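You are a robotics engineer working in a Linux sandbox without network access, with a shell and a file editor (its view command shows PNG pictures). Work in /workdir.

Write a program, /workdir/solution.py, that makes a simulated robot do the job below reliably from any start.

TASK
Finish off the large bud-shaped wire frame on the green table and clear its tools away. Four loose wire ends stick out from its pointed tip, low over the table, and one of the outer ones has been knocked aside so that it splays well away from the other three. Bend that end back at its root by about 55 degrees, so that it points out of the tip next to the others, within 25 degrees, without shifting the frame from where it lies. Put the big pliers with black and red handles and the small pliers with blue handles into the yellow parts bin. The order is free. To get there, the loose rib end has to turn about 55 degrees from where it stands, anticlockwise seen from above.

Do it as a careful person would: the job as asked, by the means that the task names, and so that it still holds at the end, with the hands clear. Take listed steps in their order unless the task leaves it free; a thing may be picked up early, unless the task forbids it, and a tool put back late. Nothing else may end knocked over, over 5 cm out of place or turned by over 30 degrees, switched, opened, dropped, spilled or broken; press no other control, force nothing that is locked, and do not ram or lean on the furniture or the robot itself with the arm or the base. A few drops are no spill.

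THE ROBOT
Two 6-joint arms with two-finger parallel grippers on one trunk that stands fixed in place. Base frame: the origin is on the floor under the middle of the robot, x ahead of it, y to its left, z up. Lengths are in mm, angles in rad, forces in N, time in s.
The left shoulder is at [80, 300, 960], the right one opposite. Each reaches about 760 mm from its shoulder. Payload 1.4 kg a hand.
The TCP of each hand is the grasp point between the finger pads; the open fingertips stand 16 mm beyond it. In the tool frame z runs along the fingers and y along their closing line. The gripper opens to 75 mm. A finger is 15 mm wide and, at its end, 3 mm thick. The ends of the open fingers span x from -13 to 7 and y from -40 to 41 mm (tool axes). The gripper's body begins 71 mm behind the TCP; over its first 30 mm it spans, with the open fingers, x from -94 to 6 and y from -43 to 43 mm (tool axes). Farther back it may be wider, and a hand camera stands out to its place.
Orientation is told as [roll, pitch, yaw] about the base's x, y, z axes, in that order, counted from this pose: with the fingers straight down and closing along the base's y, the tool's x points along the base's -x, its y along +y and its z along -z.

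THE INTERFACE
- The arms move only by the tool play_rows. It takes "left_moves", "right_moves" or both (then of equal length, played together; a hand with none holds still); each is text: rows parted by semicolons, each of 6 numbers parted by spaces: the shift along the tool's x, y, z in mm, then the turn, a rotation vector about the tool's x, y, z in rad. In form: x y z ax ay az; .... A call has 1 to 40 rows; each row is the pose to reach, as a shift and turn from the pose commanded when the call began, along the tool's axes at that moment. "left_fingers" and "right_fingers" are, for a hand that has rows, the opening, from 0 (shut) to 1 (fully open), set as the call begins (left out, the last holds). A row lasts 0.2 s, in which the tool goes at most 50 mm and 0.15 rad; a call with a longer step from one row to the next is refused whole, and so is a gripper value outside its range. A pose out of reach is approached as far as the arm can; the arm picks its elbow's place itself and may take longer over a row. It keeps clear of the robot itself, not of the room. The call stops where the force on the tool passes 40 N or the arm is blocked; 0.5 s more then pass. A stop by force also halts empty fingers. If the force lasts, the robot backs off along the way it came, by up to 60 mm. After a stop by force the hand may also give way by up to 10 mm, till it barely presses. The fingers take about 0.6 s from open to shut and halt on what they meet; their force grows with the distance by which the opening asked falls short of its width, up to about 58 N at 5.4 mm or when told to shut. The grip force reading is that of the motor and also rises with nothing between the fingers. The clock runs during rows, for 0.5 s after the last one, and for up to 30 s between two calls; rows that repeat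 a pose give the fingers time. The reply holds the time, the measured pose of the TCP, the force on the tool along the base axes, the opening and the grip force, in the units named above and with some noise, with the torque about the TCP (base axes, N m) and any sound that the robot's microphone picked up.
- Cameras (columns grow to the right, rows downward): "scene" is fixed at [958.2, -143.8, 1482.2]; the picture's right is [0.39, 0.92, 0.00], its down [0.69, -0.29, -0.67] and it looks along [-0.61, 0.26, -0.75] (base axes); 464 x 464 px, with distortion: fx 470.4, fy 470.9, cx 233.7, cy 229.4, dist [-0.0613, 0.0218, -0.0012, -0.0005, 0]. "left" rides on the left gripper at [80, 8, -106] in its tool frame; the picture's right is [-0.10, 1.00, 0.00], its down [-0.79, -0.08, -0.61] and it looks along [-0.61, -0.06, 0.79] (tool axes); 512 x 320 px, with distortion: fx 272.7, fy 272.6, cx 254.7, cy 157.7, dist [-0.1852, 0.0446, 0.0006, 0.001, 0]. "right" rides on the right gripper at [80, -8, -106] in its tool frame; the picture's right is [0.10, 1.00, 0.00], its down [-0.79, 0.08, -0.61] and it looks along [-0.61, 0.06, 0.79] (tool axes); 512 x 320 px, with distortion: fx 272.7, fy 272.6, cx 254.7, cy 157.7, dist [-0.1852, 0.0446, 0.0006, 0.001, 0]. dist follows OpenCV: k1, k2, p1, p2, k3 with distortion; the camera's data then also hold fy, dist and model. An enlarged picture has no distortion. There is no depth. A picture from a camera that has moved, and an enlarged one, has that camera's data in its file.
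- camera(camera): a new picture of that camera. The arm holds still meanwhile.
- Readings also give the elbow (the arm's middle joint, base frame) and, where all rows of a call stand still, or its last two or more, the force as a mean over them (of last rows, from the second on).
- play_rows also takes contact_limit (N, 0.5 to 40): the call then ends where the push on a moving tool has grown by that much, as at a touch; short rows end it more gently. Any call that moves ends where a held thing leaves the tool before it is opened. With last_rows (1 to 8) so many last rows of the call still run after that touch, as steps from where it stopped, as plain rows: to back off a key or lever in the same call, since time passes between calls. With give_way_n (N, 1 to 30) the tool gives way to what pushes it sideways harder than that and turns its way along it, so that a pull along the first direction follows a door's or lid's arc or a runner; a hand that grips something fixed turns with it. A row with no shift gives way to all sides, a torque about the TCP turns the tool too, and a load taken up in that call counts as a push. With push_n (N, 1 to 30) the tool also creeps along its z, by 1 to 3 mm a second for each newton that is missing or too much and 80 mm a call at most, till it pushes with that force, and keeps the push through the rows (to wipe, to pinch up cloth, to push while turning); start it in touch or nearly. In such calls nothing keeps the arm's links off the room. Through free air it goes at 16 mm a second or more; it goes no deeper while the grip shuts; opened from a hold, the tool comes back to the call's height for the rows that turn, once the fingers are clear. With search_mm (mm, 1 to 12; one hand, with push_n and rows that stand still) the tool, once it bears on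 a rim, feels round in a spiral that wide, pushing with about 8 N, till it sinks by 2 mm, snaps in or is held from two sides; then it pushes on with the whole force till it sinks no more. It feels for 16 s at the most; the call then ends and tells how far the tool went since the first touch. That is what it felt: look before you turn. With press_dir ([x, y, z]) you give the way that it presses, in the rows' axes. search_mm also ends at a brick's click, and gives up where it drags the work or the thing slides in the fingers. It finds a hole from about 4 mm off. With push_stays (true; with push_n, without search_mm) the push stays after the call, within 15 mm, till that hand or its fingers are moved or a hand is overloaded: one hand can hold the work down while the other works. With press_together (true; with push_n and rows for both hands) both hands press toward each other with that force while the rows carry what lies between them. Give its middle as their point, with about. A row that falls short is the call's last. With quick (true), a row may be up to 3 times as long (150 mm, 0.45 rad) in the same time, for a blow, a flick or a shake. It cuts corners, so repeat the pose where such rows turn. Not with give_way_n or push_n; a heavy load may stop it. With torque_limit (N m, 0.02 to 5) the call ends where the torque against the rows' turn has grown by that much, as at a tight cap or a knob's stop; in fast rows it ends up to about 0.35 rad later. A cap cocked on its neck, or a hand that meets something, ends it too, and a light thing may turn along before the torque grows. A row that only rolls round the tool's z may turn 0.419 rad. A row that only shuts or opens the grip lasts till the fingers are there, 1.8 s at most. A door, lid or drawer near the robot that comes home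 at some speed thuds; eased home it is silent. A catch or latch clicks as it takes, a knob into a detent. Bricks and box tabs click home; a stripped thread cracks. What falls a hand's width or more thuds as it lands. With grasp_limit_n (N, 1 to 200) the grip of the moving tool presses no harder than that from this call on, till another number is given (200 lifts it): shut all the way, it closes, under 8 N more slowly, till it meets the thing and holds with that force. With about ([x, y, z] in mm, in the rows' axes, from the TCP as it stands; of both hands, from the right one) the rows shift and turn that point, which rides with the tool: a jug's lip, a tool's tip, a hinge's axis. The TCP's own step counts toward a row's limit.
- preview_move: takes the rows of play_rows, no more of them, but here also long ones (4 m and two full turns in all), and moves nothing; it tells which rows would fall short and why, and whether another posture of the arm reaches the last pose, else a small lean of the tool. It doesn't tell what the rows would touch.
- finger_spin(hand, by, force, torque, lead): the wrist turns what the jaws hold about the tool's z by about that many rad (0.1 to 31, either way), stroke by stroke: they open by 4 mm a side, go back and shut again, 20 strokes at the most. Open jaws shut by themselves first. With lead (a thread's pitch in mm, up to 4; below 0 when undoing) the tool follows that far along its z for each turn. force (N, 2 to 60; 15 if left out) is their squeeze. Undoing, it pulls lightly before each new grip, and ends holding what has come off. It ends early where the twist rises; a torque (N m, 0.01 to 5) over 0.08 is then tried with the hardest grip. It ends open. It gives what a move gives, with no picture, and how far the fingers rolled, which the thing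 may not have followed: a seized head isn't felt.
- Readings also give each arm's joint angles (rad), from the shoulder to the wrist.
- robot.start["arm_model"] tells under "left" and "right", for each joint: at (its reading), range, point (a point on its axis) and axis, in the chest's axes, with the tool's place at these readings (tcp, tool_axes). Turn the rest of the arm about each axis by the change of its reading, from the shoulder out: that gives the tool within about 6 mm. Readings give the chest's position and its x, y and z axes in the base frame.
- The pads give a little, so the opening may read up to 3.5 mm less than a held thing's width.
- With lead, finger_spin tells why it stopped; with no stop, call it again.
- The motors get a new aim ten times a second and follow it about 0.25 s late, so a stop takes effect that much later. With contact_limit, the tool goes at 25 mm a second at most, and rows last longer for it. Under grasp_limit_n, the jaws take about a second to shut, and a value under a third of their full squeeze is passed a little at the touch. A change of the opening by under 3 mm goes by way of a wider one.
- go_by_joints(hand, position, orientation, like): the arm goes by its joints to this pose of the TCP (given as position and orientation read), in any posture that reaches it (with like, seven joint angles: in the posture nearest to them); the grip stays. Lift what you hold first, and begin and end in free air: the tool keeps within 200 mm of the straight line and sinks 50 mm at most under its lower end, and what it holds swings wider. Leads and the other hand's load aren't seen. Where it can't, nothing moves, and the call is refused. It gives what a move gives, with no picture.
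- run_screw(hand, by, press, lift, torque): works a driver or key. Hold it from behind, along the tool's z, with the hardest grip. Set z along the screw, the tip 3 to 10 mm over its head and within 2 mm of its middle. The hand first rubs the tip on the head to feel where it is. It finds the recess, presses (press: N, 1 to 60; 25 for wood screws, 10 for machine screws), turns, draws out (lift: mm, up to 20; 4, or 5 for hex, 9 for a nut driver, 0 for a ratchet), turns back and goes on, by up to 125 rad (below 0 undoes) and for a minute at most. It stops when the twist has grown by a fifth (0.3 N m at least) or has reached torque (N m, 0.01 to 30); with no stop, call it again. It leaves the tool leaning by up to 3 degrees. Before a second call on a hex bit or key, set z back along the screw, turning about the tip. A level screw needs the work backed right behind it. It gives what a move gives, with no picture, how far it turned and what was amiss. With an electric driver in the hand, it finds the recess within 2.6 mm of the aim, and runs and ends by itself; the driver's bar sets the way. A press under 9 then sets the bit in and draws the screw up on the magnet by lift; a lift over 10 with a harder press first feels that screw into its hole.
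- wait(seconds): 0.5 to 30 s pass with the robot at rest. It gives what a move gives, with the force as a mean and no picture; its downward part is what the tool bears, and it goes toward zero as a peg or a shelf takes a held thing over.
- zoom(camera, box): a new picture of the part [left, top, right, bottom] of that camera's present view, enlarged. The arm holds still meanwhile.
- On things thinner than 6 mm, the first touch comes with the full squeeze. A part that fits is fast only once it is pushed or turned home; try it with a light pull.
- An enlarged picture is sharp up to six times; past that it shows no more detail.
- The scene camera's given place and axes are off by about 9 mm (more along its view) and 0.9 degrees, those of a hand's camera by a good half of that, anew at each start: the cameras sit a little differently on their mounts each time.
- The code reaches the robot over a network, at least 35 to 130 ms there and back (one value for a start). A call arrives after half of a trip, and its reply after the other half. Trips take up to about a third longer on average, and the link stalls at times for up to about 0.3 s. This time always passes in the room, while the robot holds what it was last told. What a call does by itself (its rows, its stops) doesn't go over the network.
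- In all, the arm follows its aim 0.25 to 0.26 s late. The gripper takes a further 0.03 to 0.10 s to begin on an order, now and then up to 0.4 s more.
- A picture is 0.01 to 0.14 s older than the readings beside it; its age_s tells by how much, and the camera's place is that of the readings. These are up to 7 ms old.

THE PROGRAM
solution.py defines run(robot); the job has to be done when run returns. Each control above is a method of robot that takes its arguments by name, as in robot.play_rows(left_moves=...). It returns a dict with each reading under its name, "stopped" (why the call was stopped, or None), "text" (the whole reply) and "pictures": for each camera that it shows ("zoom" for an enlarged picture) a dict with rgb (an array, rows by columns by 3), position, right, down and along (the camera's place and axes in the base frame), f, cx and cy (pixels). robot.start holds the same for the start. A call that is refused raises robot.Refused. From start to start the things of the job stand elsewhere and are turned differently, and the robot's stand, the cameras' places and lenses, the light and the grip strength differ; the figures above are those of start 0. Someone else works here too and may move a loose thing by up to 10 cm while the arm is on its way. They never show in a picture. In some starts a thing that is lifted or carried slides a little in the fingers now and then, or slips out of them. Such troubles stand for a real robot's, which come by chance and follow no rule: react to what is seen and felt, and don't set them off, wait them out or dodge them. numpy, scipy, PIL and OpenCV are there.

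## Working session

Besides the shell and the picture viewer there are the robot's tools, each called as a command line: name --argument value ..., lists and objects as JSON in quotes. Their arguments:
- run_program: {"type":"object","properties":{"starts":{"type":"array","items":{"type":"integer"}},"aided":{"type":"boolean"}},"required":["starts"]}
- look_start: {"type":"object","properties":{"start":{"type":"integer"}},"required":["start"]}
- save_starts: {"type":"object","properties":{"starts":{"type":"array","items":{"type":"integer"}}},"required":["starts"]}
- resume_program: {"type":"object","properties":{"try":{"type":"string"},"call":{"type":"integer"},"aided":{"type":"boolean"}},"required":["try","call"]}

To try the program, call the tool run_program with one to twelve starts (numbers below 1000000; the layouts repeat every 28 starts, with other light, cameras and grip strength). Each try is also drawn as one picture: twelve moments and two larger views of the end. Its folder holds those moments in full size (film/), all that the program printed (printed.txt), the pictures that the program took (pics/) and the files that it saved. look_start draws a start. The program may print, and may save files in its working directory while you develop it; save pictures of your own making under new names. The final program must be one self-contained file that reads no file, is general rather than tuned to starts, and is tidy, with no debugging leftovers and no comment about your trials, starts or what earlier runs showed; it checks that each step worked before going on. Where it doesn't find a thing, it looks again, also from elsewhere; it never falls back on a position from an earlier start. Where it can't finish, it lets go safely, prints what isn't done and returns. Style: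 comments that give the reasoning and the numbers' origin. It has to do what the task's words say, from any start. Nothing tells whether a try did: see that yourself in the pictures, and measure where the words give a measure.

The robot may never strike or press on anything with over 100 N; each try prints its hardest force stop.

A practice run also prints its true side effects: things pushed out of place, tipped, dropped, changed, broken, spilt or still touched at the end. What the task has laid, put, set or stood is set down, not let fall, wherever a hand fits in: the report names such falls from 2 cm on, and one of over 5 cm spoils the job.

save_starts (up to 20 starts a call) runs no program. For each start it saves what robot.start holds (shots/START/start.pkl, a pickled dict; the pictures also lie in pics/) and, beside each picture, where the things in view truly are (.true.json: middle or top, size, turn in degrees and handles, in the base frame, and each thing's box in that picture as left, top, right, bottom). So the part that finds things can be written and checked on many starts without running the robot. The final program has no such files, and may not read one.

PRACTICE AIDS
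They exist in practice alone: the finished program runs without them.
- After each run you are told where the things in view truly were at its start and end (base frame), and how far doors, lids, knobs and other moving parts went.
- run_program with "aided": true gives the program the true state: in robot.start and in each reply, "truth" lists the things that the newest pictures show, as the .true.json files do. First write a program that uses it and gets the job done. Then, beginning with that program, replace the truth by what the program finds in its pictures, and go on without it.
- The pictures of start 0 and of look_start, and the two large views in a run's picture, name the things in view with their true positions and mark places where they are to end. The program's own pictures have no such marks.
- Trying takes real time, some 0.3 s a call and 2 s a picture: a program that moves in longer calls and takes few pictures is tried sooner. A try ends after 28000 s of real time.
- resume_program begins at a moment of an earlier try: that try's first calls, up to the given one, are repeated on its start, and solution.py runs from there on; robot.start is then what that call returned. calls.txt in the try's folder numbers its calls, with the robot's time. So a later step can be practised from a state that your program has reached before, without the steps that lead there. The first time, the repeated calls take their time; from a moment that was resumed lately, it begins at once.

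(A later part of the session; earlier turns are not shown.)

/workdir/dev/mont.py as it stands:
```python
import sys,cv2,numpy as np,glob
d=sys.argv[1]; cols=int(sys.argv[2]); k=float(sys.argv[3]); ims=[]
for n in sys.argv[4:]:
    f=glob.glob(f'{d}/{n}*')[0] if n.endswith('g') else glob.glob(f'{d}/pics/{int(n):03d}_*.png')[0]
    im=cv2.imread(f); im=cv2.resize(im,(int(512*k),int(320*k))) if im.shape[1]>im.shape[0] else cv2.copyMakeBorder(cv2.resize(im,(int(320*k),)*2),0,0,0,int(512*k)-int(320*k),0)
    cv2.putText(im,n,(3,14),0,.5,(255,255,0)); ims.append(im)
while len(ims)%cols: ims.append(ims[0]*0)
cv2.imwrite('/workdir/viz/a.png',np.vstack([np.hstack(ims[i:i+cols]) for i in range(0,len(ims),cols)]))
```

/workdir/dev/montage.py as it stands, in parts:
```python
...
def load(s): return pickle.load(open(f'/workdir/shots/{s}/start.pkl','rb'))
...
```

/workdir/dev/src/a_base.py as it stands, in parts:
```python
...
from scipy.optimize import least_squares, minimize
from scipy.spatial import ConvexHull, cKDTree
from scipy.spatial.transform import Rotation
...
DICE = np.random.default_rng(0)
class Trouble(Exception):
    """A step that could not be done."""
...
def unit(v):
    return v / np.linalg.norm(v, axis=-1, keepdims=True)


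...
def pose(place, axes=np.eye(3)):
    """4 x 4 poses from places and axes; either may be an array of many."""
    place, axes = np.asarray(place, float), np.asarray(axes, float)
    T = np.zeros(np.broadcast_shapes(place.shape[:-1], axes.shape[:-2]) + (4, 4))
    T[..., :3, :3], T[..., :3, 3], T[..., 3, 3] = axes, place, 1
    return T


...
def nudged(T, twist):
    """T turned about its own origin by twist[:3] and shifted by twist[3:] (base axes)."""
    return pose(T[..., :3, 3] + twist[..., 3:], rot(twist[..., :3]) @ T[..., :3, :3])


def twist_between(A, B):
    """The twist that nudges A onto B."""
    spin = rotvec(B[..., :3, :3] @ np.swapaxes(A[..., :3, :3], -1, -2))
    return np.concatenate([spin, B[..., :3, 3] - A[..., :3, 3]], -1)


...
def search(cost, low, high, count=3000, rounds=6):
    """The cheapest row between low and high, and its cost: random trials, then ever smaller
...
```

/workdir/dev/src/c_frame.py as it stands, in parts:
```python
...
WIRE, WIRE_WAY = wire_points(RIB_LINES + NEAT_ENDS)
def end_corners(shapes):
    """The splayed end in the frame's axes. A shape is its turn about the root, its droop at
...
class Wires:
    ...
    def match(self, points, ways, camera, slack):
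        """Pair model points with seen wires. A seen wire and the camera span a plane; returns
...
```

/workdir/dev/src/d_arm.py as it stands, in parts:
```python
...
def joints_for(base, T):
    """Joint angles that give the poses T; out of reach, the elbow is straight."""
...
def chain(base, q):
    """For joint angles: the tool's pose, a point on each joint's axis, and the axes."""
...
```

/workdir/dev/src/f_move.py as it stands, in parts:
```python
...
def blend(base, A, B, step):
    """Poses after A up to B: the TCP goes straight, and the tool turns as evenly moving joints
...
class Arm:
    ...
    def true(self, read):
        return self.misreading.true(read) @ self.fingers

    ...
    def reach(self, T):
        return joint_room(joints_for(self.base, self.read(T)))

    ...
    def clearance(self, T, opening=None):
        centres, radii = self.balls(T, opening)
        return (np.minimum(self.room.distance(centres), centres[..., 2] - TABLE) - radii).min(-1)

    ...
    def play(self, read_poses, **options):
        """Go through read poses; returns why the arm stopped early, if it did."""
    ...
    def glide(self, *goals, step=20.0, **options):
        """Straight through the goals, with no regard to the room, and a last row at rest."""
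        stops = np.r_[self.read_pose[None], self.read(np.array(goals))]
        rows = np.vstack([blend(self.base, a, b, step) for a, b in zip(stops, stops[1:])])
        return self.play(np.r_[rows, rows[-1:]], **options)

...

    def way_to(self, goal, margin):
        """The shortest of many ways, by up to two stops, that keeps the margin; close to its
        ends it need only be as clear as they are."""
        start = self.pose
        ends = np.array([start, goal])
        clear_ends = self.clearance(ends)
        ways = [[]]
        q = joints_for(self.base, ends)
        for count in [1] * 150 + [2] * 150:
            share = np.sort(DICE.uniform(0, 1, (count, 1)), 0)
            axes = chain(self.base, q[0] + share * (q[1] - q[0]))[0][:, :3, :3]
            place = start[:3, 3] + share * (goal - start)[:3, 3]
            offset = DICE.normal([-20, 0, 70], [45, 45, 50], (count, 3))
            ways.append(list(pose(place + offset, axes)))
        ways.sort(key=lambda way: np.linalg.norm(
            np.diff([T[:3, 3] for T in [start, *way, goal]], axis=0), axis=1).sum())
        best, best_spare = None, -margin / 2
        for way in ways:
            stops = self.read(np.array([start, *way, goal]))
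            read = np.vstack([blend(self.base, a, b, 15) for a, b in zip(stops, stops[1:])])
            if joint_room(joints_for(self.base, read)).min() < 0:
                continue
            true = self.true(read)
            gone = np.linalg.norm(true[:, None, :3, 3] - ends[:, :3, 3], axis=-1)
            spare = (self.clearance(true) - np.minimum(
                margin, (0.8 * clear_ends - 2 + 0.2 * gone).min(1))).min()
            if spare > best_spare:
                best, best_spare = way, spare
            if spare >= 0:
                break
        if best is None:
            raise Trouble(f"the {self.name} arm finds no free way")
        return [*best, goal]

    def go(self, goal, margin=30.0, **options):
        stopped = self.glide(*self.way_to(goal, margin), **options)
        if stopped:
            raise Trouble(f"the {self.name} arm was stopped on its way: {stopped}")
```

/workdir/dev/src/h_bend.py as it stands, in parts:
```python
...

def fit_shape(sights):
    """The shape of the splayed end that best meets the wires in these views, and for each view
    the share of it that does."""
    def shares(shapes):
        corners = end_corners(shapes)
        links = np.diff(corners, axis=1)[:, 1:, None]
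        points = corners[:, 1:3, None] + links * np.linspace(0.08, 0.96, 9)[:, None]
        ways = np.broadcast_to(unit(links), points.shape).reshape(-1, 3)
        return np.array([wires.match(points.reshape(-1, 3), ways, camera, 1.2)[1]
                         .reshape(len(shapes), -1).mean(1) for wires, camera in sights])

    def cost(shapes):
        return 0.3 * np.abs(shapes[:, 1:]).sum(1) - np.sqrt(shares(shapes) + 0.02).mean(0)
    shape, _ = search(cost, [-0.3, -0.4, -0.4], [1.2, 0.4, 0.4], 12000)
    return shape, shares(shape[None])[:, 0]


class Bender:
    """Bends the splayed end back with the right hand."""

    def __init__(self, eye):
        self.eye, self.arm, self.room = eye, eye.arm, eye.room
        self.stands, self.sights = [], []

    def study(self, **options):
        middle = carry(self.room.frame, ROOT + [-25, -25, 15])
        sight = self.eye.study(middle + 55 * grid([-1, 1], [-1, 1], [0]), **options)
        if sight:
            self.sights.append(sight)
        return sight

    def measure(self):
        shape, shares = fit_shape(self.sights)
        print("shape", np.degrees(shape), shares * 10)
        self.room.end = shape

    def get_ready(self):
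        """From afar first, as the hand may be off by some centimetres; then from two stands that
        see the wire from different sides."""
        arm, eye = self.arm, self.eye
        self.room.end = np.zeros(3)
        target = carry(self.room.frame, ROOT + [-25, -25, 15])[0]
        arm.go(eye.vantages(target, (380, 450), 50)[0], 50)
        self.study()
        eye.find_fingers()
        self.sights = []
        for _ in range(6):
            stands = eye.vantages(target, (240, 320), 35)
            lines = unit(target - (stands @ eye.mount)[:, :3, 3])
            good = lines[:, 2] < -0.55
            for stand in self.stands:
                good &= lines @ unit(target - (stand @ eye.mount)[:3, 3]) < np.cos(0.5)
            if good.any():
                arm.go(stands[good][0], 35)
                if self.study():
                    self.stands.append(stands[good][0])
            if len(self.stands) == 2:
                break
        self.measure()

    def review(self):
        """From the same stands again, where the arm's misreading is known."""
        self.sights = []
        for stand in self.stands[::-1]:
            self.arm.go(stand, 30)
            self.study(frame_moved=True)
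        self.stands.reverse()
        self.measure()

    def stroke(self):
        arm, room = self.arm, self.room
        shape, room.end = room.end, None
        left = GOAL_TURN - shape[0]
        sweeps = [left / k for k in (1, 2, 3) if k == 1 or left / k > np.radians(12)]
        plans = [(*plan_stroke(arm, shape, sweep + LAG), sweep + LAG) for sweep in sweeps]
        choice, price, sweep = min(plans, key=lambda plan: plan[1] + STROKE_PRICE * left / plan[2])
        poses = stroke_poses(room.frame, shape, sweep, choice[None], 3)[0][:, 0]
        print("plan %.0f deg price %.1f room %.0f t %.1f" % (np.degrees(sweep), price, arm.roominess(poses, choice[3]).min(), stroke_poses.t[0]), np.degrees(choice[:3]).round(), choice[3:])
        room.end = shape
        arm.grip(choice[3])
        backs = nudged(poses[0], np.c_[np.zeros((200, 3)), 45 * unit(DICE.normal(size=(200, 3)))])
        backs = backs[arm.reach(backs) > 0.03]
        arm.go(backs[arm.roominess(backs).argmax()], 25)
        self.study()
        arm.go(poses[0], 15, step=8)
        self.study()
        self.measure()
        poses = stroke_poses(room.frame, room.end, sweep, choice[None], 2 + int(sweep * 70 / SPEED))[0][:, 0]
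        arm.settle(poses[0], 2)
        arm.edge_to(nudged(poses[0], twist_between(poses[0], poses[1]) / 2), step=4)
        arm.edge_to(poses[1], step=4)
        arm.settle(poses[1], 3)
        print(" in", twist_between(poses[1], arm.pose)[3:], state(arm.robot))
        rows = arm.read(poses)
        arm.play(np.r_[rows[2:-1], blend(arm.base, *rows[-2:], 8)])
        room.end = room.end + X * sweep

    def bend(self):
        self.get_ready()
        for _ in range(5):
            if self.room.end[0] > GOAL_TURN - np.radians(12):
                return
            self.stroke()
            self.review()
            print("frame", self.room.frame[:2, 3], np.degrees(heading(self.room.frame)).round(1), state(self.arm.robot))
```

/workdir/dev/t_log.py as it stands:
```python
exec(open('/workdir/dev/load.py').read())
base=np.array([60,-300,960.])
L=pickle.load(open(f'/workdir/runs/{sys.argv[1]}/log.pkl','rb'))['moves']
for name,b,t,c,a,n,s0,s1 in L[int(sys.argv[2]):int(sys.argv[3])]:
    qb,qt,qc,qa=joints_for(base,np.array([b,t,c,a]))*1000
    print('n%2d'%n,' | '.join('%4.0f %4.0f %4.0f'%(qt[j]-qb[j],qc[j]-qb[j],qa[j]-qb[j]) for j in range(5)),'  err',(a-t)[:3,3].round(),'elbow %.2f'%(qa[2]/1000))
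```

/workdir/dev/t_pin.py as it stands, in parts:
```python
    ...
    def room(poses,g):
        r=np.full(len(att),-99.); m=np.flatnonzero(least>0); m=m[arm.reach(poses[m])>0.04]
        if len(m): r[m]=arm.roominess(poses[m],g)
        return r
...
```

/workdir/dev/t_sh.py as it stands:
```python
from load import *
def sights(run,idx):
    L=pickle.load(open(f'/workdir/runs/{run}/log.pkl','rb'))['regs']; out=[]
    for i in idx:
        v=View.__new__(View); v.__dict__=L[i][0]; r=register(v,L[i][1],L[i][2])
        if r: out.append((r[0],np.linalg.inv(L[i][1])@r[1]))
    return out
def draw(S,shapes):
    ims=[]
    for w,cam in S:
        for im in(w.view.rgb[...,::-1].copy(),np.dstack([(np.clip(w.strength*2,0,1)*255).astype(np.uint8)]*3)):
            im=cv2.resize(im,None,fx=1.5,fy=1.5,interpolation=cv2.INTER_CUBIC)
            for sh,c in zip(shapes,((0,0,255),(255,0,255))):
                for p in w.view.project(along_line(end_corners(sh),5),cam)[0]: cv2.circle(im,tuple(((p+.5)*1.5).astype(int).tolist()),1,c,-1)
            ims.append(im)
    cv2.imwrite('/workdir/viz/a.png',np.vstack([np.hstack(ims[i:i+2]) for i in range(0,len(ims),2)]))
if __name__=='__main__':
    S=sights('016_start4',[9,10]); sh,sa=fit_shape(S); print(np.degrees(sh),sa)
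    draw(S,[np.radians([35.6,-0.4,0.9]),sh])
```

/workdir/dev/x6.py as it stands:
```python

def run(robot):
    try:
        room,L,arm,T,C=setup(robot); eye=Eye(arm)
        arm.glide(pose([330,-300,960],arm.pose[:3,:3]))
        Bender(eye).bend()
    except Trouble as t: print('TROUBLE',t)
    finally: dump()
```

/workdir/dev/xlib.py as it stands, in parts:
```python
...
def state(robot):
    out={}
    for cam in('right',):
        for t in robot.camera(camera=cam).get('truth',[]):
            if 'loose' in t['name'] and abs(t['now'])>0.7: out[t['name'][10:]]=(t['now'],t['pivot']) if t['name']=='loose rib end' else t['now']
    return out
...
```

View /workdir/viz/a.png

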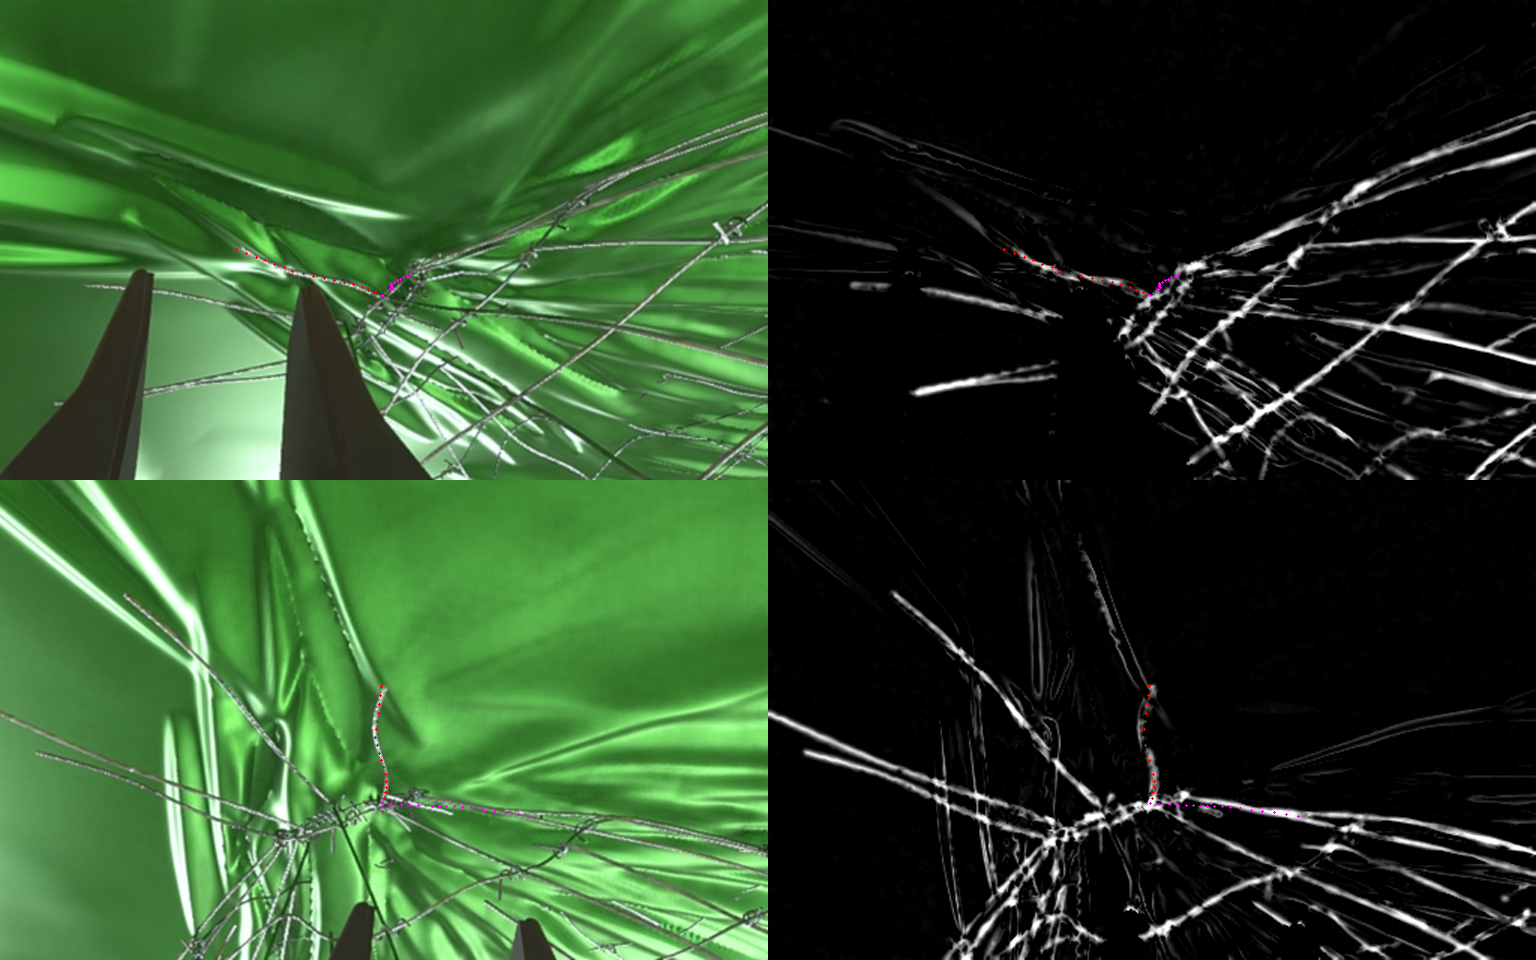

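```bash
cd /workdir/dev; python3 - <<'E'
s=open('src/h_bend.py').read()
a=s.index('def fit_shape'); b=s.index('class Bender')
s=s[:a]+'''def fit_shape(sights, usual, low, high):
    """The shape of the splayed end, with a turn between low and high, that best meets the wires
    in these views; and for each view, how much of it shows there (1 at the most). A point counts
    by the length that it shows, and not at all in front of a rib or where the cloth is hidden."""
    ribs = [cKDTree(unit(WIRE - camera[:3, 3])) for _, camera in sights]

    def evidence(shapes):
        corners = end_corners(shapes)
        links = np.diff(corners, axis=1)[:, 1:, None]
        points = (corners[:, 1:3, None] + links * np.linspace(0.08, 0.96, 9)[:, None])
        ways, points = unit(links + 0 * points).reshape(-1, 3), points.reshape(-1, 3)
        for (wires, camera), known in zip(sights, ribs):
            seen, fit, _, _ = wires.match(points, ways, camera, 1.2)
            rays = unit(points - camera[:3, 3])
            seen &= known.query(rays, distance_upper_bound=0.01)[0] > 0.01
            shown = seen * np.linalg.norm(np.cross(rays, ways), axis=1)
            yield (shown * (fit - 0.25) / 0.75).reshape(len(shapes), -1).mean(1)

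    def cost(shapes):
        return 1.2 * np.abs(shapes - usual)[:, 1:].sum(1) - sum(evidence(shapes))
    shape, _ = search(cost, np.r_[low, usual[1:] - 0.3], np.r_[high, usual[1:] + 0.3], 8000)
    return shape, np.ravel(list(evidence(shape[None])))


'''+s[b:]
s=s.replace('''    def measure(self):
        shape, shares = fit_shape(self.sights)
''','''    def measure(self, less, more):
        usual = self.room.end
        shape, shares = fit_shape(self.sights, usual, usual[0] - less, usual[0] + more)
''')
s=s.replace('''                break
        self.measure()''','''                break
        self.measure(0.2, 1.2)''').replace('''    def review(self):''','''    def review(self, sweep):''').replace('''        self.stands.reverse()
        self.measure()''','''        self.stands.reverse()
        self.measure(sweep + 0.1, 0.3)''').replace('''        self.study()
        self.measure()''','''        self.study()
        self.measure(0.06, 0.06)''').replace('''            self.stroke()
            self.review()''','''            self.review(self.stroke())''')
a=s.index('        rows = arm.read(poses)'); b=s.index('    def bend')
s=s[:a]+'''        lag = np.zeros(6)
        for rows in np.array_split(poses[2:-2], int(sweep / np.radians(9)) + 1):
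            arm.play(arm.read(np.r_[rows, rows[-1:]]))
            lag += twist_between(arm.pose, rows[-1])
            print("   ", twist_between(arm.pose, rows[-1])[3:], lag[3:], state(arm.robot))
        arm.glide(*nudged(poses[-2:], -lag), step=8)
        print("   out", twist_between(arm.pose, poses[-1])[3:])
        room.end = room.end + X * sweep
        return sweep

'''+s[b:]
open('src/h_bend.py','w').write(s)

s=open('src/f_move.py').read()
a=s.index('    def way_to'); b=s.index('    def go(')
s=s[:a]+'''    def way_to(self, goal, margin):
        """The shortest way by random stops that keeps the margin; close to its ends it need only
        be as clear as they are. A leg is tested only once it is part of the shortest way."""
        ends = np.array([self.pose, goal])
        clear, least_reach = self.clearance(ends), min(self.reach(ends).min() - 0.02, 0)

        def free(poses):
            gone = np.linalg.norm(poses[:, None, :3, 3] - ends[:, :3, 3], axis=-1)
            needed = np.minimum(margin, (clear - 0.2 * np.abs(clear) - 2 + 0.15 * gone).min(1))
            return (self.reach(poses) > least_reach) & (self.clearance(poses) > needed)

        share = np.clip(DICE.uniform(-0.4, 1.4, (600, 1)), 0, 1)
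        q, places = joints_for(self.base, ends), ends[:, :3, 3]
        axes = chain(self.base, q[0] + share * (q[1] - q[0]))[0][:, :3, :3]
        offsets = DICE.normal(0.4 * Z, 1, (600, 3)) * DICE.uniform(20, 130, (600, 1))
        stops = pose(places[0] + share * (places[1] - places[0]) + offsets, axes)
        stops = np.r_[ends, stops[free(stops)][:90]]
        read, tested = self.read(stops), set()
        lengths = 40 + np.linalg.norm(stops[:, None, :3, 3] - stops[:, :3, 3], axis=-1)
        lengths -= 0.3 * np.minimum(self.clearance(stops), 100) * (np.arange(len(stops)) > 1)
        while len(tested) < 700:
            before, way = dijkstra(lengths, indices=0, return_predecessors=True)[1], [1]
            while way[0] > 0:
                way.insert(0, before[way[0]])
            if way[0] < 0:
                break
            for leg in set(zip(way, way[1:])) - tested:
                tested.add(leg)
                if not free(self.true(blend(self.base, *read[list(leg)], 14))).all():
                    lengths[leg] = np.inf
                    break
            else:
                return stops[way[1:]]
        raise Trouble(f"the {self.name} arm finds no free way")

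'''+s[b:]
open('src/f_move.py','w').write(s)
s=open('src/a_base.py').read()
s=s.replace("from scipy.spatial import ConvexHull","from scipy.sparse.csgraph import dijkstra\nfrom scipy.spatial import ConvexHull")
open('src/a_base.py','w').write(s)
s=open('xlib.py').read()
s=s.replace("out[t['name'][10:]]=(t['now'],t['pivot']) if t['name']=='loose rib end' else t['now']","out[t['name'][14:]]=(round(55-t['now'],1),*map(int,t['pivot'])) if t['name']=='loose rib end' else t['now']")
open('xlib.py','w').write(s)
E
cat > t.py <<'E'
from t_sh import *
import builtins
for run,idxs in(('016_start4',[[1,2],[1,2,3,4],[5,6],[9,10],[13,14],[17,18],[21,22]]),('016_start6',[[1,2],[5,6],[5,6,7,8]])):
  for idx in idxs:
    p=builtins.print; builtins.print=lambda *a:0; S=sights(run,idx); builtins.print=p
    t=time.time(); sh,sa=fit_shape(S,np.zeros(3),-0.3,1.3); print(idx,np.degrees(sh),sa,time.time()-t)
E
python3 t.py; ./build.sh "xlib.py x6.py"
```

```text
[1, 2] [-0.98 -0.83  0.34] [0.16 0.36] 0.22612762451171875
[1, 2, 3, 4] [-0.44 -0.76  0.32] [0.15 0.36 0.2  0.33] 0.3989870548248291
[5, 6] [10.03 -1.1  -0.02] [0.42 0.23] 0.20445656776428223
[9, 10] [36.85 -0.61  0.4 ] [0.35 0.19] 0.1985313892364502
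[13, 14] [36.14  0.06  1.17] [0.24 0.28] 0.2060997486114502
[17, 18] [37.04  0.22 -0.22] [0.36 0.16] 0.19249749183654785
[21, 22] [35.38  0.37 -0.26] [0.15 0.38] 0.2007749080657959
[1, 2] [-0.85 -1.08 -0.39] [0.22 0.38] 0.20334506034851074
[5, 6] [10.04 -0.57  0.03] [0.34 0.26] 0.18938755989074707
[5, 6, 7, 8] [ 9.72 -1.3  -0.05] [0.31 0.23 0.07 0.  ] 0.4269402027130127
1119 ../solution.py
```

run_program --starts '[4,6]' --aided true

```text
start 4: the program ran to its end; ended at 140 s after 83 calls; force stops 0; side effects: none; picture: runs/017_start4/film.png
truly, at the start (base frame, mm): combination pliers middle [318.0, 185.0, 728.0], turned -86.0 degrees; scrap tray top [370.0, -88.0, 724.0], turned -180.0 degrees; small blue pliers middle [319.0, 415.0, 727.0], turned 83.0 degrees; pliers handle middle [343.0, 201.0, 728.0], turned to 1.0 degrees (shut 0.0, open 32.0); pliers handle middle [293.0, 408.0, 726.0], turned to 6.0 degrees (shut 0.0, open 32.0); parts bin middle [370.0, -88.0, 782.0], turned -180.0 degrees; thick wooden mandrel middle [460.0, 532.0, 780.0], turned -180.0 degrees; large wire frame middle [656.0, 136.0, 870.0], turned -180.0 degrees; upright wire end tip middle [611.0, 565.0, 879.0], turned to -0.0 degrees (shut 0.0, open 178.0); upright wire end middle middle [610.0, 567.0, 851.0], turned to -0.0 degrees (shut 0.0, open 178.0); loose rib end tip middle [597.0, -37.0, 782.0], turned to -0.0 degrees (shut 0.0, open 178.0); small started wire frame middle [590.0, 652.0, 770.0], turned 180.0 degrees; red lamp cord middle [98.0, -549.0, 1093.0]; long hooked wire end middle middle [817.0, 169.0, 955.0], turned to 0.0 degrees (shut 0.0, open 178.0); long hooked wire end tip middle [817.0, 167.0, 963.0], turned to 0.0 degrees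 (shut 0.0, open 178.0)
truly, at the end (base frame, mm): loose rib end middle [648.0, -29.0, 758.0], turned to 11.8 degrees (shut 0.0, open 178.0); combination pliers middle [318.0, 185.0, 728.0], turned -86.0 degrees; small blue pliers middle [319.0, 415.0, 727.0], turned 83.0 degrees; loose rib end tip middle [621.0, -75.0, 757.0], turned to -1.4 degrees (shut 0.0, open 178.0); pliers handle middle [343.0, 201.0, 728.0], turned to 1.0 degrees (shut 0.0, open 32.0); loose rib end middle middle [636.0, -50.0, 758.0], turned to -12.1 degrees (shut 0.0, open 178.0); loose rib end tip middle [662.0, -111.0, 752.0], turned to -0.0 degrees (shut 0.0, open 178.0); loose rib end tip middle [697.0, -118.0, 777.0], turned to -0.0 degrees (shut 0.0, open 178.0); loose rib end middle middle [663.0, -74.0, 756.0], turned to -0.0 degrees (shut 0.0, open 178.0); pliers handle middle [293.0, 408.0, 726.0], turned to 6.0 degrees (shut 0.0, open 32.0); loose rib end middle middle [688.0, -75.0, 771.0], turned to -0.0 degrees (shut 0.0, open 178.0); loose rib end middle [665.0, -44.0, 759.0], turned to -0.0 degrees (shut 0.0, open 178.0); parts bin middle [370.0, -88.0, 782.0], turned -180.0 degrees; loose rib end middle [680.0, -42.0, 766.0], turned to -0.0 degrees (shut 0.0, open 178.0); loose rib end middle middle [708.0, -61.0, 761.0], turned to 0.0 degrees (shut 0.0, open 178.0); loose rib end middle [697.0, -36.0, 761.0], turned to -0.0 degrees (shut 0.0, open 178.0)
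truly, parts that move: pliers handle turns from 0 (shut) to 32 (open) degrees: 1 at the start, 1 to 1 on the way, 1 at the end; pliers handle turns from 0 (shut) to 32 (open) degrees: 6 at the start, 6 to 6 on the way, 6 at the end; upright wire end tip turns from 0 (shut) to 178 (open) degrees: -0 at the start, -0 to -0 on the way, -0 at the end; upright wire end middle turns from 0 (shut) to 178 (open) degrees: -0 at the start, -0 to -0 on the way, -0 at the end; loose rib end tip turns from 0 (shut) to 178 (open) degrees: -0 at the start, -0.3 to -0 on the way, -0.3 at the end; long hooked wire end middle turns from 0 (shut) to 178 (open) degrees: 0 at the start, 0 to 0 on the way, 0 at the end; long hooked wire end tip turns from 0 (shut) to 178 (open) degrees: 0 at the start, 0 to 0 on the way, 0 at the end; straight wire end middle turns from 0 (shut) to 178 (open) degrees: -0 at the start, -0 to -0 on the way, -0 at the end
2
reg 0.49 [-2.2  0.1  1.5 11.7 -8.7 -9.5]
fingers [ 5.6  3.4 -8.5] [0.5 0.6 0.8 0.8]
reg 0.55 [-0.2 -0.1 -0.3  1.7  2.   1. ]
reg 0.51 [-0.1  0.5  0.4 -0.7 -3.9 -1.1]
shape [-0.1 -2.9 -0.2] [1.9 2.9]
plan 31 deg price 1.2 room 20 t 0.3 [35. 49.  3.] [37.2 13.   0.5  0.7]
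reg 0.48 [-0.2  0.   0.6  0.3  6.8  2.5]
reg 0.39 [-0.1 -0.1 -0.4 -0.5 -2.5  0.7]
shape [-0.4 -1.8  1. ] [1.7 2.3 1.4 2.1]
 in [ 2.2 -0.5  3.2] {'': (1.0, 650, -19, 756), 'middle': -5.6}
    [ 1.7 -2.  -2.8] [ 1.7 -2.  -2.8] {'': (3.0, 650, -19, 756), 'middle': -6.0}
    [-0.3 -5.  -5.9] [ 1.4 -7.  -8.7] {'': (5.3, 650, -19, 756), 'middle': -6.1}
    [-2.  -3.5 -4.1] [ -0.6 -10.5 -12.7] {'': (11.6, 650, -19, 756), 'middle': -6.2}
    [0.2 0.4 0.2] [ -0.4 -10.2 -12.5] {'': (22.4, 650, -20, 756), 'tip': -0.8, 'middle': -8.7}
   out [ 2.7 -2.   0.4]
reg 0.48 [ 0.2  0.   0.  -0.3 -0.1  0.3]
reg 0.53 [-0.1  0.3  0.5  1.6  1.6  0.1]
shape [ 22.4 -10.9   1.3] [4.4 2.1]
frame [661.8 126.7] -0.3 {'': (22.5, 650, -20, 756), 'tip': -0.8, 'middle': -10.1}
plan 19 deg price 0.0 room 22 t 1.4 [22. 44. 10.] [21.  14.   0.4  0.5]
reg 0.42 [ 0.  -0.1 -0.5 -2.4 -0.7  0.8]
reg 0.42 [-0.2  0.2 -0.5 -1.5 -3.7  1.3]
shape [ 22.4 -10.9   1.9] [4.4 2.2 3.  1.2]
 in [-0.8 -0.2  2.8] {'': (22.5, 650, -20, 756), 'tip': -0.8, 'middle': -10.1}
    [-0.7 -1.7 -3. ] [-0.7 -1.7 -3. ] {'': (22.6, 650, -20, 756), 'tip': -0.8, 'middle': -10.1}
    [-0.2 -8.5 -3.3] [ -0.9 -10.1  -6.3] {'': (23.0, 650, -20, 756), 'tip': -1.0, 'middle': -10.2}
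    [1.5 1.7 2.4] [ 0.6 -8.5 -3.9] {'': (38.5, 649, -21, 756), 'tip': -1.2, 'middle': -11.3}
   out [ 2.6 -1.4  8.1]
reg 0.56 [ 0.1  0.1 -0.3  1.6 -0.1 -1.2]
reg 0.47 [ 0.2 -0.  -0.1 -0.3 -1.7 -0.2]
shape [ 37.5 -10.2   2. ] [2.3 3. ]
frame [658.9 129.2] 0.1 {'': (38.6, 649, -21, 756), 'tip': -1.3, 'middle': -11.4}
plan 19 deg price 5.7 room 14 t 1.4 [36. 25. 30.] [24.1 12.3  0.4  0.5]
reg 0.46 [ 0.   0.   0.3 -0.1  3.3  1. ]
reg 0.36 [ 0.1  0.2  0.2  1.7 -2.3  0.9]
shape [ 39.5 -12.1   2. ] [1.1 2.9 3.  1.9]
 in [-0.8  1.2  2.4] {'tip': -1.3, 'middle': -11.9}
    [-2.9 -2.1 -3.9] [-2.9 -2.1 -3.9] {'tip': -1.3, 'middle': -11.9}
    [ 1.3 -5.5 -5.2] [-1.6 -7.6 -9.1] {'tip': -1.3, 'middle': -11.9}
    [ 2.  -4.7 -6. ] [  0.4 -12.3 -15.1] {'tip': -1.3, 'middle': -12.0}
   out [-1.8 -1.  -1. ]
reg 0.49 [ 0.1 -0.  -1.4 -2.3  7.1 -1. ]
reg 0.53 [-0.1  0.2  0.4 -0.4  2.4 -0.2]
shape [ 44.2 -13.9   1.7] [5.9 4. ]
frame [660.8 123.9] 1.1 {'': (43.2, 653, -22, 756), 'tip': -1.4, 'middle': -12.1}

start 6: the program ran to its end; ended at 179 s after 93 calls; force stops 0; side effects: none; picture: runs/017_start6/film.png
truly, at the start (base frame, mm): combination pliers middle [385.0, 107.0, 728.0], turned -99.0 degrees; scrap tray top [458.0, -140.0, 724.0], turned -180.0 degrees; small blue pliers middle [389.0, 392.0, 727.0], turned 52.0 degrees; pliers handle middle [363.0, 400.0, 726.0], turned to 6.0 degrees (shut 0.0, open 32.0); parts bin middle [458.0, -140.0, 782.0], turned -180.0 degrees; pliers handle middle [412.0, 117.0, 728.0], turned to 1.0 degrees (shut 0.0, open 32.0); thick wooden mandrel middle [548.0, 480.0, 780.0], turned -180.0 degrees; upright wire end middle [594.0, 580.0, 827.0], turned to -0.0 degrees (shut 0.0, open 178.0); upright wire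 end tip middle [699.0, 513.0, 879.0], turned to -0.0 degrees (shut 0.0, open 178.0); red lamp cord middle [148.0, -549.0, 1093.0]; large wire frame middle [744.0, 84.0, 870.0], turned -180.0 degrees; small started wire frame middle [678.0, 600.0, 770.0], turned 180.0 degrees
truly, at the end (base frame, mm): combination pliers middle [385.0, 107.0, 728.0], turned -99.0 degrees; small blue pliers middle [389.0, 392.0, 727.0], turned 52.0 degrees; loose rib end tip middle [691.0, -68.0, 776.0], turned to -0.2 degrees (shut 0.0, open 178.0); pliers handle middle [363.0, 400.0, 726.0], turned to 6.0 degrees (shut 0.0, open 32.0); loose rib end middle middle [718.0, -57.0, 768.0], turned to -6.8 degrees (shut 0.0, open 178.0); loose rib end tip middle [752.0, -136.0, 752.0], turned to -0.0 degrees (shut 0.0, open 178.0); loose rib end middle middle [754.0, -98.0, 756.0], turned to -0.0 degrees (shut 0.0, open 178.0); loose rib end tip middle [786.0, -143.0, 777.0], turned to -0.0 degrees (shut 0.0, open 178.0); loose rib end middle middle [779.0, -101.0, 771.0], turned to -0.0 degrees (shut 0.0, open 178.0); loose rib end middle [757.0, -69.0, 759.0], turned to -0.1 degrees (shut 0.0, open 178.0); parts bin middle [458.0, -140.0, 782.0], turned -180.0 degrees; loose rib end middle [772.0, -67.0, 766.0], turned to -0.1 degrees (shut 0.0, open 178.0); loose rib end middle middle [799.0, -87.0, 761.0], turned to 0.0 degrees (shut 0.0, open 178.0); loose rib end middle [789.0, -62.0, 761.0], turned to -0.1 degrees (shut 0.0, open 178.0); pliers handle middle [412.0, 117.0, 728.0], turned to 1.0 degrees (shut 0.0, open 32.0); loose rib end tip middle [812.0, -118.0, 760.0], turned to -0.0 degrees (shut 0.0, open 178.0)
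truly, parts that move: pliers handle turns from 0 (shut) to 32 (open) degrees: 6 at the start, 6 to 6 on the way, 6 at the end; pliers handle turns from 0 (shut) to 32 (open) degrees: 1 at the start, 1 to 1 on the way, 1 at the end; upright wire end turns from 0 (shut) to 178 (open) degrees: -0 at the start, -0 to -0 on the way, -0 at the end; upright wire end tip turns from 0 (shut) to 178 (open) degrees: -0 at the start, -0 to -0 on the way, -0 at the end; straight wire end tip turns from 0 (shut) to 178 (open) degrees: -0 at the start, -0 to -0 on the way, -0 at the end; straight wire end middle turns from 0 (shut) to 178 (open) degrees: -0 at the start, -0 to -0 on the way, -0 at the end; raised wire end middle turns from 0 (shut) to 178 (open) degrees: 0 at the start, 0 to 0 on the way, 0 at the end; raised wire end tip turns from 0 (shut) to 178 (open) degrees: -0 at the start, -0 to -0 on the way, -0 at the end
4] off [18.1  9.4] 0.4
reg 0.46 [-3.4 -1.8 -1.  18.6 12.6 -2.6]
fingers [ 12.8 -15.    1.4] [0.1 0.3 0.4 0.2]
reg 0.54 [-0.6  0.1 -0.1  3.4  3.6  0.6]
reg 0.55 [0.4 0.1 0.4 2.2 1.1 3.8]
shape [-0.6 -1.   0.2] [2.1 4.7]
plan 22 deg price 14.7 room 8 t 1.6 [  4.  20. -28.] [30.8  5.4  0.3  0.4]
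reg 0.40 [ 0.3  0.3  0.1  1.  -0.1 -3.9]
reg 0.40 [ 0.1  0.4 -0.   1.9 -5.8 -0.9]
shape [-0.  -0.1  1.8] [ 1.8  4.4 -0.1  2.9]
 in [-0.5  0.4  1.3] {'': (0.1, 737, -62, 756)}
    [ 9.2  1.2 17.5] [ 9.2  1.2 17.5] {'': (0.5, 737, -62, 756), 'middle': -5.9}
    [10.1 -4.4 14.5] [19.3 -3.2 32. ] {'': (0.9, 737, -62, 756), 'middle': -6.0}
    [ 4.   4.1 -0.8] [23.3  0.9 31.2] {'': (4.2, 739, -63, 756), 'middle': -5.7}
   out [14.8  0.8 17.6]
reg 0.54 [-0.1  0.4  0.4  3.6 -9.2  0.4]
reg 0.52 [-0.3  0.2 -0.3 -1.8  3.3 -0.3]
shape [ 3.5 -6.6  1.6] [5.1 2.8]
frame [763.5 101. ] 0.2 {'middle': -5.7}
plan 21 deg price 18.0 room 9 t 2.3 [-26.  13. -29.] [36.   2.   1.3  0.2]
reg 0.45 [-0.1  0.2  0.2  1.6  1.5  1.2]
reg 0.35 [-0.1  0.1 -0.2  0.3 -3.  -0.1]
shape [ 3.7 -6.5  1.6] [5.  2.7 4.  0. ]
 in [ 1.2 -0.6  2.4] {'': (4.2, 743, -61, 756), 'middle': -5.8}
    [ 0.9 -4.8  0.3] [ 0.9 -4.8  0.3] {'': (4.2, 745, -61, 756), 'middle': -6.8}
    [ 3.4  4.5 10.2] [ 4.3 -0.4 10.5] {'': (4.2, 745, -61, 756), 'middle': -6.8}
    [ 0.4 -1.1 -0.9] [ 4.7 -1.4  9.6] {'': (4.2, 745, -61, 756), 'middle': -6.8}
   out [ 2.6 -2.2  8.3]
reg 0.51 [-0.1  0.  -0.5 -7.1 -0.5 -0.3]
reg 0.52 [-0.2  0.6  0.5  5.   0.1  1.2]
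shape [ 3.8 -7.8  1.5] [2.8 5. ]
frame [768.6 103.2] 0.2 {'': (4.2, 745, -61, 756), 'middle': -6.8}
plan 29 deg price 16.6 room 6 t 1.5 [ 8. 26. -8.] [40.5 12.2  0.4  0.4]
reg 0.29 [ 0.3  0.2 -0.3 -0.7  4.6 -0.3]
reg 0.39 [ 0.1  0.3 -0.7 -2.1 -0.1  0.1]
shape [ 3.8 -7.6  1.4] [2.8 5.  0.7 2.2]
 in [-1.  -0.6 -0.3] {'': (4.2, 746, -47, 756), 'middle': -6.8}
    [ -4.9  -1.4 -13.5] [ -4.9  -1.4 -13.5] {'': (4.2, 746, -47, 756), 'middle': -6.8}
    [-2.2  0.6 -2.4] [ -7.2  -0.8 -15.9] {'': (4.2, 746, -47, 756), 'middle': -6.8}
    [3.2 0.2 5.3] [ -4.   -0.6 -10.6] {'': (4.2, 746, -47, 756), 'middle': -6.8}
    [ 1.3 -0.6  4.2] [-2.7 -1.2 -6.4] {'': (4.2, 746, -47, 756), 'middle': -6.8}
   out [ -5.9   0.7 -16.3]
reg 0.53 [ -0.5   0.4   0.3   3.1 -15.1   1.5]
reg 0.50 [ 0.3  0.   0.4 -3.  -2.3  0. ]
shape [ 3.5 -6.6  2.1] [4.5 2.2]
frame [774.1 118.5] -0.5 {'middle': -6.8}
plan 20 deg price 11.7 room 9 t 1.3 [  9.  26. -15.] [26.8 11.7  0.4  0.2]
TROUBLE the right arm finds no free way
```

```bash
cd /workdir; ls runs/017_start6/pics | head -12 | tr '\n' ' '; rm -f viz/a.png; python3 dev/mont.py runs/017_start6 3 1 4 6 8; cd dev; python3 t_log.py 017_start4 6 40 | cut -c1-140
```

```text
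000_left.json 000_left.png 000_right.json 000_right.png 000_scene.json 000_scene.png 001_zoom.json 001_zoom.png 005_zoom.json 005_zoom.png 007_zoom.json 007_zoom.png n 3    0    0    2 |    0    0   -4 |    0    0    7 |    0    0   -9 |    0   -0   -5   err [ 0.  0. -0.] elbow 1.39
n21 -238 -244 -240 |  604  632  599 | -738 -746 -719 |   99  105   88 |  786  792  786   err [-1. -1. -2.] elbow 0.68
n 7   13   19   15 |  125  125  143 |  -80  -80 -117 |  -71  -77  -54 |   -7  -13   -0   err [1. 2. 1.] elbow 0.56
n13   23   23   22 |   90   90   92 | -144 -144 -156 |   69   75   75 |   -4   -4   -4   err [ 1. -0.  2.] elbow 0.40
n 6   24   24   23 |   21   21    7 |    8   16   60 |  -45  -51  -69 |   -9   -9   -5   err [-4. -1. -6.] elbow 0.46
n 4    1    1    3 |   14   14   47 |  -52  -60 -136 |   24   30   70 |   -4   -4   -4   err [2. 1. 4.] elbow 0.33
n 6   -2   -6   -3 |   -1   -1   -6 |   17   26   67 |   -3   -8  -39 |    1    2   -0   err [ -2.  -1. -10.] elbow 0.39
n 3    2    5    3 |    1    1  -23 |  -42  -51  -11 |   31   36   10 |    1    3    0   err [2. 1. 5.] elbow 0.38
n 3   -2   -5   -3 |   -0   -0    4 |   20   28   -1 |  -11  -17   -1 |    1    2   -0   err [ 2. -1.  3.] elbow 0.38
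n 4  -25  -27  -21 |  -44  -73  -63 |  123  123  150 |  -50  -50  -58 |   12   13    8   err [-2.  2.  3.] elbow 0.53
n 4  -24  -24  -18 |   13   28    2 |  -12  -17   -5 |   18   24    6 |   11   11   25   err [0. 5. 6.] elbow 0.53
n 3  -20  -20  -16 |   24   38   53 |  -32  -36 -100 |   36   36   69 |   -9  -10    5   err [2. 3. 4.] elbow 0.43
n 3  -16  -16  -17 |    4    4   20 |    5    5  -27 |   11   11   34 |  -10  -10   -6   err [-0. -0. -0.] elbow 0.40
n10  -24  -24  -32 | -103 -131 -121 |   73   81  144 |   46   46   17 |   37   39    2   err [ -3.  -8. -13.] elbow 0.54
n23  292  298  286 | -743 -743 -746 |  837  837  830 | -151 -154 -153 | -810 -816 -805   err [ 3. -1.  4.] elbow 1.37
n17 -121 -127 -119 |   17   17    9 | -171 -179 -160 |   88   92   86 |   70   76   64   err [-2.  0.  1.] elbow 1.21
n 3    0    0   -0 |    0    0    0 |    0   -0   -2 |    0    0    2 |    0   -0    0   err [ 0. -0.  0.] elbow 1.21
n17 -148 -148 -146 |  671  701  697 | -697 -697 -734 |  -23  -23   -5 |  727  727  720   err [ 1.  1. -5.] elbow 0.48
n12   18   24   17 |  -45  -74  -51 |  252  260  263 | -225 -231 -230 |   -0   -0    5   err [-1.  0.  1.] elbow 0.74
n 6   24   24   24 |   -0   -0   -4 |   52   52   48 |  -82  -82  -80 |   -7  -13   -7   err [1. 0. 4.] elbow 0.79
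n 6   22   22   21 |   -0   -0    1 |   64   64   51 |  -90  -90  -73 |  -11  -11   -5   err [-0. -0.  3.] elbow 0.84
n 3  -19  -25  -16 |   35   35   23 |  -51  -51  -36 |   54   60   38 |    5   11    4   err [1. 2. 3.] elbow 0.80
n 3  -17  -17   -7 |   12   41   20 |   -9  -17  -25 |   24   24   13 |    8    8   30   err [0. 8. 4.] elbow 0.78
n 3  -25  -25  -28 |    2    2   -1 |    2    2   19 |   28   28   16 |  -15  -15  -10   err [-2. -2. -2.] elbow 0.80
n 9  -27  -27  -31 |  -49  -78  -40 |  -14  -14   -6 |   69   70   82 |   40   40   -0   err [ -2.  -7. -12.] elbow 0.79
n17  163  169  155 | -636 -636 -650 |  410  418  418 |  239  233  236 | -732 -738 -723   err [ 0. -3.  5.] elbow 1.21
n17  135  135  134 |   -1   -1    5 |  173  173  163 |  -86  -86  -84 |  -83  -83  -84   err [2. 0. 0.] elbow 1.37
n 3    0    0   -1 |    0    0    1 |    0    0   -0 |    0   -0    1 |    0   -0    1   err [ 0. -0. -0.] elbow 1.37
n21 -333 -339 -333 |  675  705  648 | -722 -730 -654 | -160 -154 -202 |  836  842  828   err [-3. -1. -4.] elbow 0.72
n 8   44   50   42 |   22   22   26 |  103  111   93 | -164 -170 -159 |  -16  -22   -6   err [ 1. -0.  2.] elbow 0.81
n 5   -6  -12   -4 |    8    8    6 |   29   29   26 |  -63  -63  -58 |   32   38   24   err [1. 0. 1.] elbow 0.84
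n10   24   30   24 |   -0   -0    5 |   28   28   42 |  -18  -18  -37 |   -7  -13    3   err [-2.  0. -4.] elbow 0.88
n13   26   26   28 |  -47  -76  -54 |  116  116  123 | -123 -123 -124 |  -25  -25  -24   err [-1.  1.  2.] elbow 1.00
n 3  -20  -26  -17 |   30   60   28 |  -32  -40  -42 |   19   25   19 |   11   17    5   err [3. 2. 4.] elbow 0.96Traceback (most recent call last):
  File "/workdir/dev/mont.py", line 4, in <module>
    f=glob.glob(f'{d}/{n}*')[0] if n.endswith('g') else glob.glob(f'{d}/pics/{int(n):03d}_*.png')[0]
                                                        ~~~~~~~~~~~~~~~~~~~~~~~~~~~~~~~~~~~~~~~~~^^^
IndexError: list index out of range
```

View /workdir/viz/a.png

```text
The path /workdir/viz/a.png does not exist. Please provide a valid path.
```

```bash
cd /workdir; cat dev/t_kin.py | head -40; ls runs/009_start6 runs/006_start11; head -c 1500 runs/017_start4/calls.txt; rm -f viz/a.png; python3 dev/mont.py runs/017_start6 3 1 5 7 9; python3 -c "
import pickle
s=pickle.load(open('shots/0/start.pkl','rb')); print(s['arm_model']['right']); s=pickle.load(open('shots/6/start.pkl','rb')); print(s['arm_model']['right'])"
```

```text
exec(open('/workdir/dev/load.py').read())
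L=pickle.load(open('/workdir/runs/007_start4/log.pkl','rb')); last={}
k=0
for r in L:
    last={**last,**r}
    for h,sg in(('left',1),('right',-1)):
        if h in r.get('pictures',{}):
            k+=1
            if k%5: continue
            b=np.array([60,300*sg,960.]); T=rd(last,h); q=joints_for(b,T); qm=np.array(last[h+'_joint angles'])[[0,1,3,4,5,6]]
            M=np.linalg.inv(T)@View(r['pictures'][h]).pose
            print(h,q,qm,np.abs(chain(b,q)[0]-T).max().round(5),M[:3,3],np.degrees(rotvec(M[:3,:3])))
print(len(hand_balls(75)),len(ConvexHull(wire_points(RIB_LINES)[0]).equations),len(ConvexHull(np.vstack(RIB_LINES)).equations))
runs/006_start11:
calls.txt
film.png
log.pkl
printed.txt
solution.py

runs/009_start6:
calls.txt
film.png
log.pkl
printed.txt
solution.py
1 1.9 s zoom
2 4.1 s play_rows
3 6.9 s play_rows
4 7.0 s zoom
5 8.7 s play_rows
6 8.8 s zoom
7 10.4 s play_rows
8 10.5 s zoom
9 13.3 s play_rows
10 13.4 s zoom
11 17.7 s play_rows
12 17.8 s zoom
13 27.3 s play_rows
14 32.1 s play_rows
15 32.9 s play_rows
16 33.0 s zoom
17 35.2 s play_rows
18 35.3 s zoom
19 39.4 s play_rows
20 41.2 s play_rows
21 42.6 s play_rows
22 44.4 s play_rows
23 45.6 s play_rows
24 46.8 s play_rows
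25 46.9 s camera
26 48.3 s play_rows
27 48.4 s camera
28 49.8 s play_rows
29 49.9 s camera
30 51.1 s play_rows
31 51.2 s camera
32 52.4 s play_rows
33 52.5 s camera
34 55.1 s play_rows
35 59.8 s play_rows
36 61.0 s play_rows
37 61.1 s zoom
38 65.4 s play_rows
39 65.5 s zoom
40 66.2 s camera
41 73.4 s play_rows
42 77.6 s play_rows
43 77.7 s zoom
44 80.9 s play_rows
45 81.0 s zoom
46 83.4 s play_rows
47 85.2 s play_rows
48 85.3 s camera
49 86.5 s play_rows
50 86.7 s camera
51 88.0 s play_rows
52 88.1 s camera
53 89.2 s play_rows
54 89.3 s camera
55 91.7 s play_rows
56 95.9 s play_rows
57 96.0 s zoom
58 100.4 s play_rows
59 100.5 s zoom
60 101.2 s camera
61 105.7 s play_rows
62 110.5 s play_rows
63 111.3 s play_rows
64 111.4 s zoom
65 113.9 s play_rows
66 114.0 s zoom
67 116.2 s play_rows
68 118.8 s play_rows
69 122.0 s play_rows
70 122.1 s camera
71 123.3 s play_rows
72 123.4 s camera
73 124.6 s play_rows
74 124.7 s camera
75 125.9 s play_rows
76 126.0 s camera
77 129.0 s play_rows
78 133.7 s play_rows
79 134.8 s play_rows
80 134.9 s zoom
81 139.3 s play_rows
8{'at': [-0.00436, 0.4674, 0.0, 1.62787, 1.04406, 1.56347, -0.00541], 'range': [[-2.58309, 3.01942], [-1.53589, 2.05949], [0.0, 0.0], [0.03491, 3.05433], [-1.53589, 1.53589], [0.03491, 3.10669], [-2.05949, 2.05949]], 'point': [[60.0, -300.0, -40.9], [80.0, -300.1, 0.0], [80.0, -300.1, 0.0], [198.9, -300.6, 235.7], [441.1, -301.6, 164.9], [480.7, -301.8, 91.0], [441.3, -301.4, 55.6]], 'axis': [[0.0, 0.0, 1.0], [0.0043, 1.0, 0.0], [0.0, 0.0, 0.0], [0.0043, 1.0, 0.0], [0.0043, 1.0, 0.0], [-1.0, 0.0043, -0.0023], [0.0023, 0.0073, -1.0]], 'slides': [False, False, False, False, False, False, False], 'tcp': [397.6, -300.5, -75.5], 'tool_axes': [[-1.0, -0.0012, -0.0024], [-0.0012, 1.0, 0.0073], [0.0023, 0.0073, -1.0]]}
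{'at': [-0.00349, 0.46757, 0.0, 1.62874, 1.0458, 1.57673, -0.00506], 'range': [[-2.58309, 3.01942], [-1.53589, 2.05949], [0.0, 0.0], [0.03491, 3.05433], [-1.53589, 1.53589], [0.03491, 3.10669], [-2.05949, 2.05949]], 'point': [[60.0, -300.0, -40.9], [80.0, -300.0, 0.0], [80.0, -300.0, 0.0], [199.0, -300.4, 235.7], [441.0, -301.3, 164.7], [480.5, -301.4, 90.7], [441.0, -301.5, 55.4]], 'axis': [[0.0, 0.0, 1.0], [0.0034, 1.0, 0.0], [0.0, 0.0, 0.0], [0.0034, 1.0, 0.0], [0.0034, 1.0, 0.0], [-1.0, 0.0034, 0.0004], [-0.0005, -0.0059, -1.0]], 'slides': [False, False, False, False, False, False, False], 'tcp': [396.9, -302.4, -75.6], 'tool_axes': [[-1.0, -0.0016, 0.0005], [-0.0016, 1.0, -0.0059], [-0.0005, -0.0059, -1.0]]}
```

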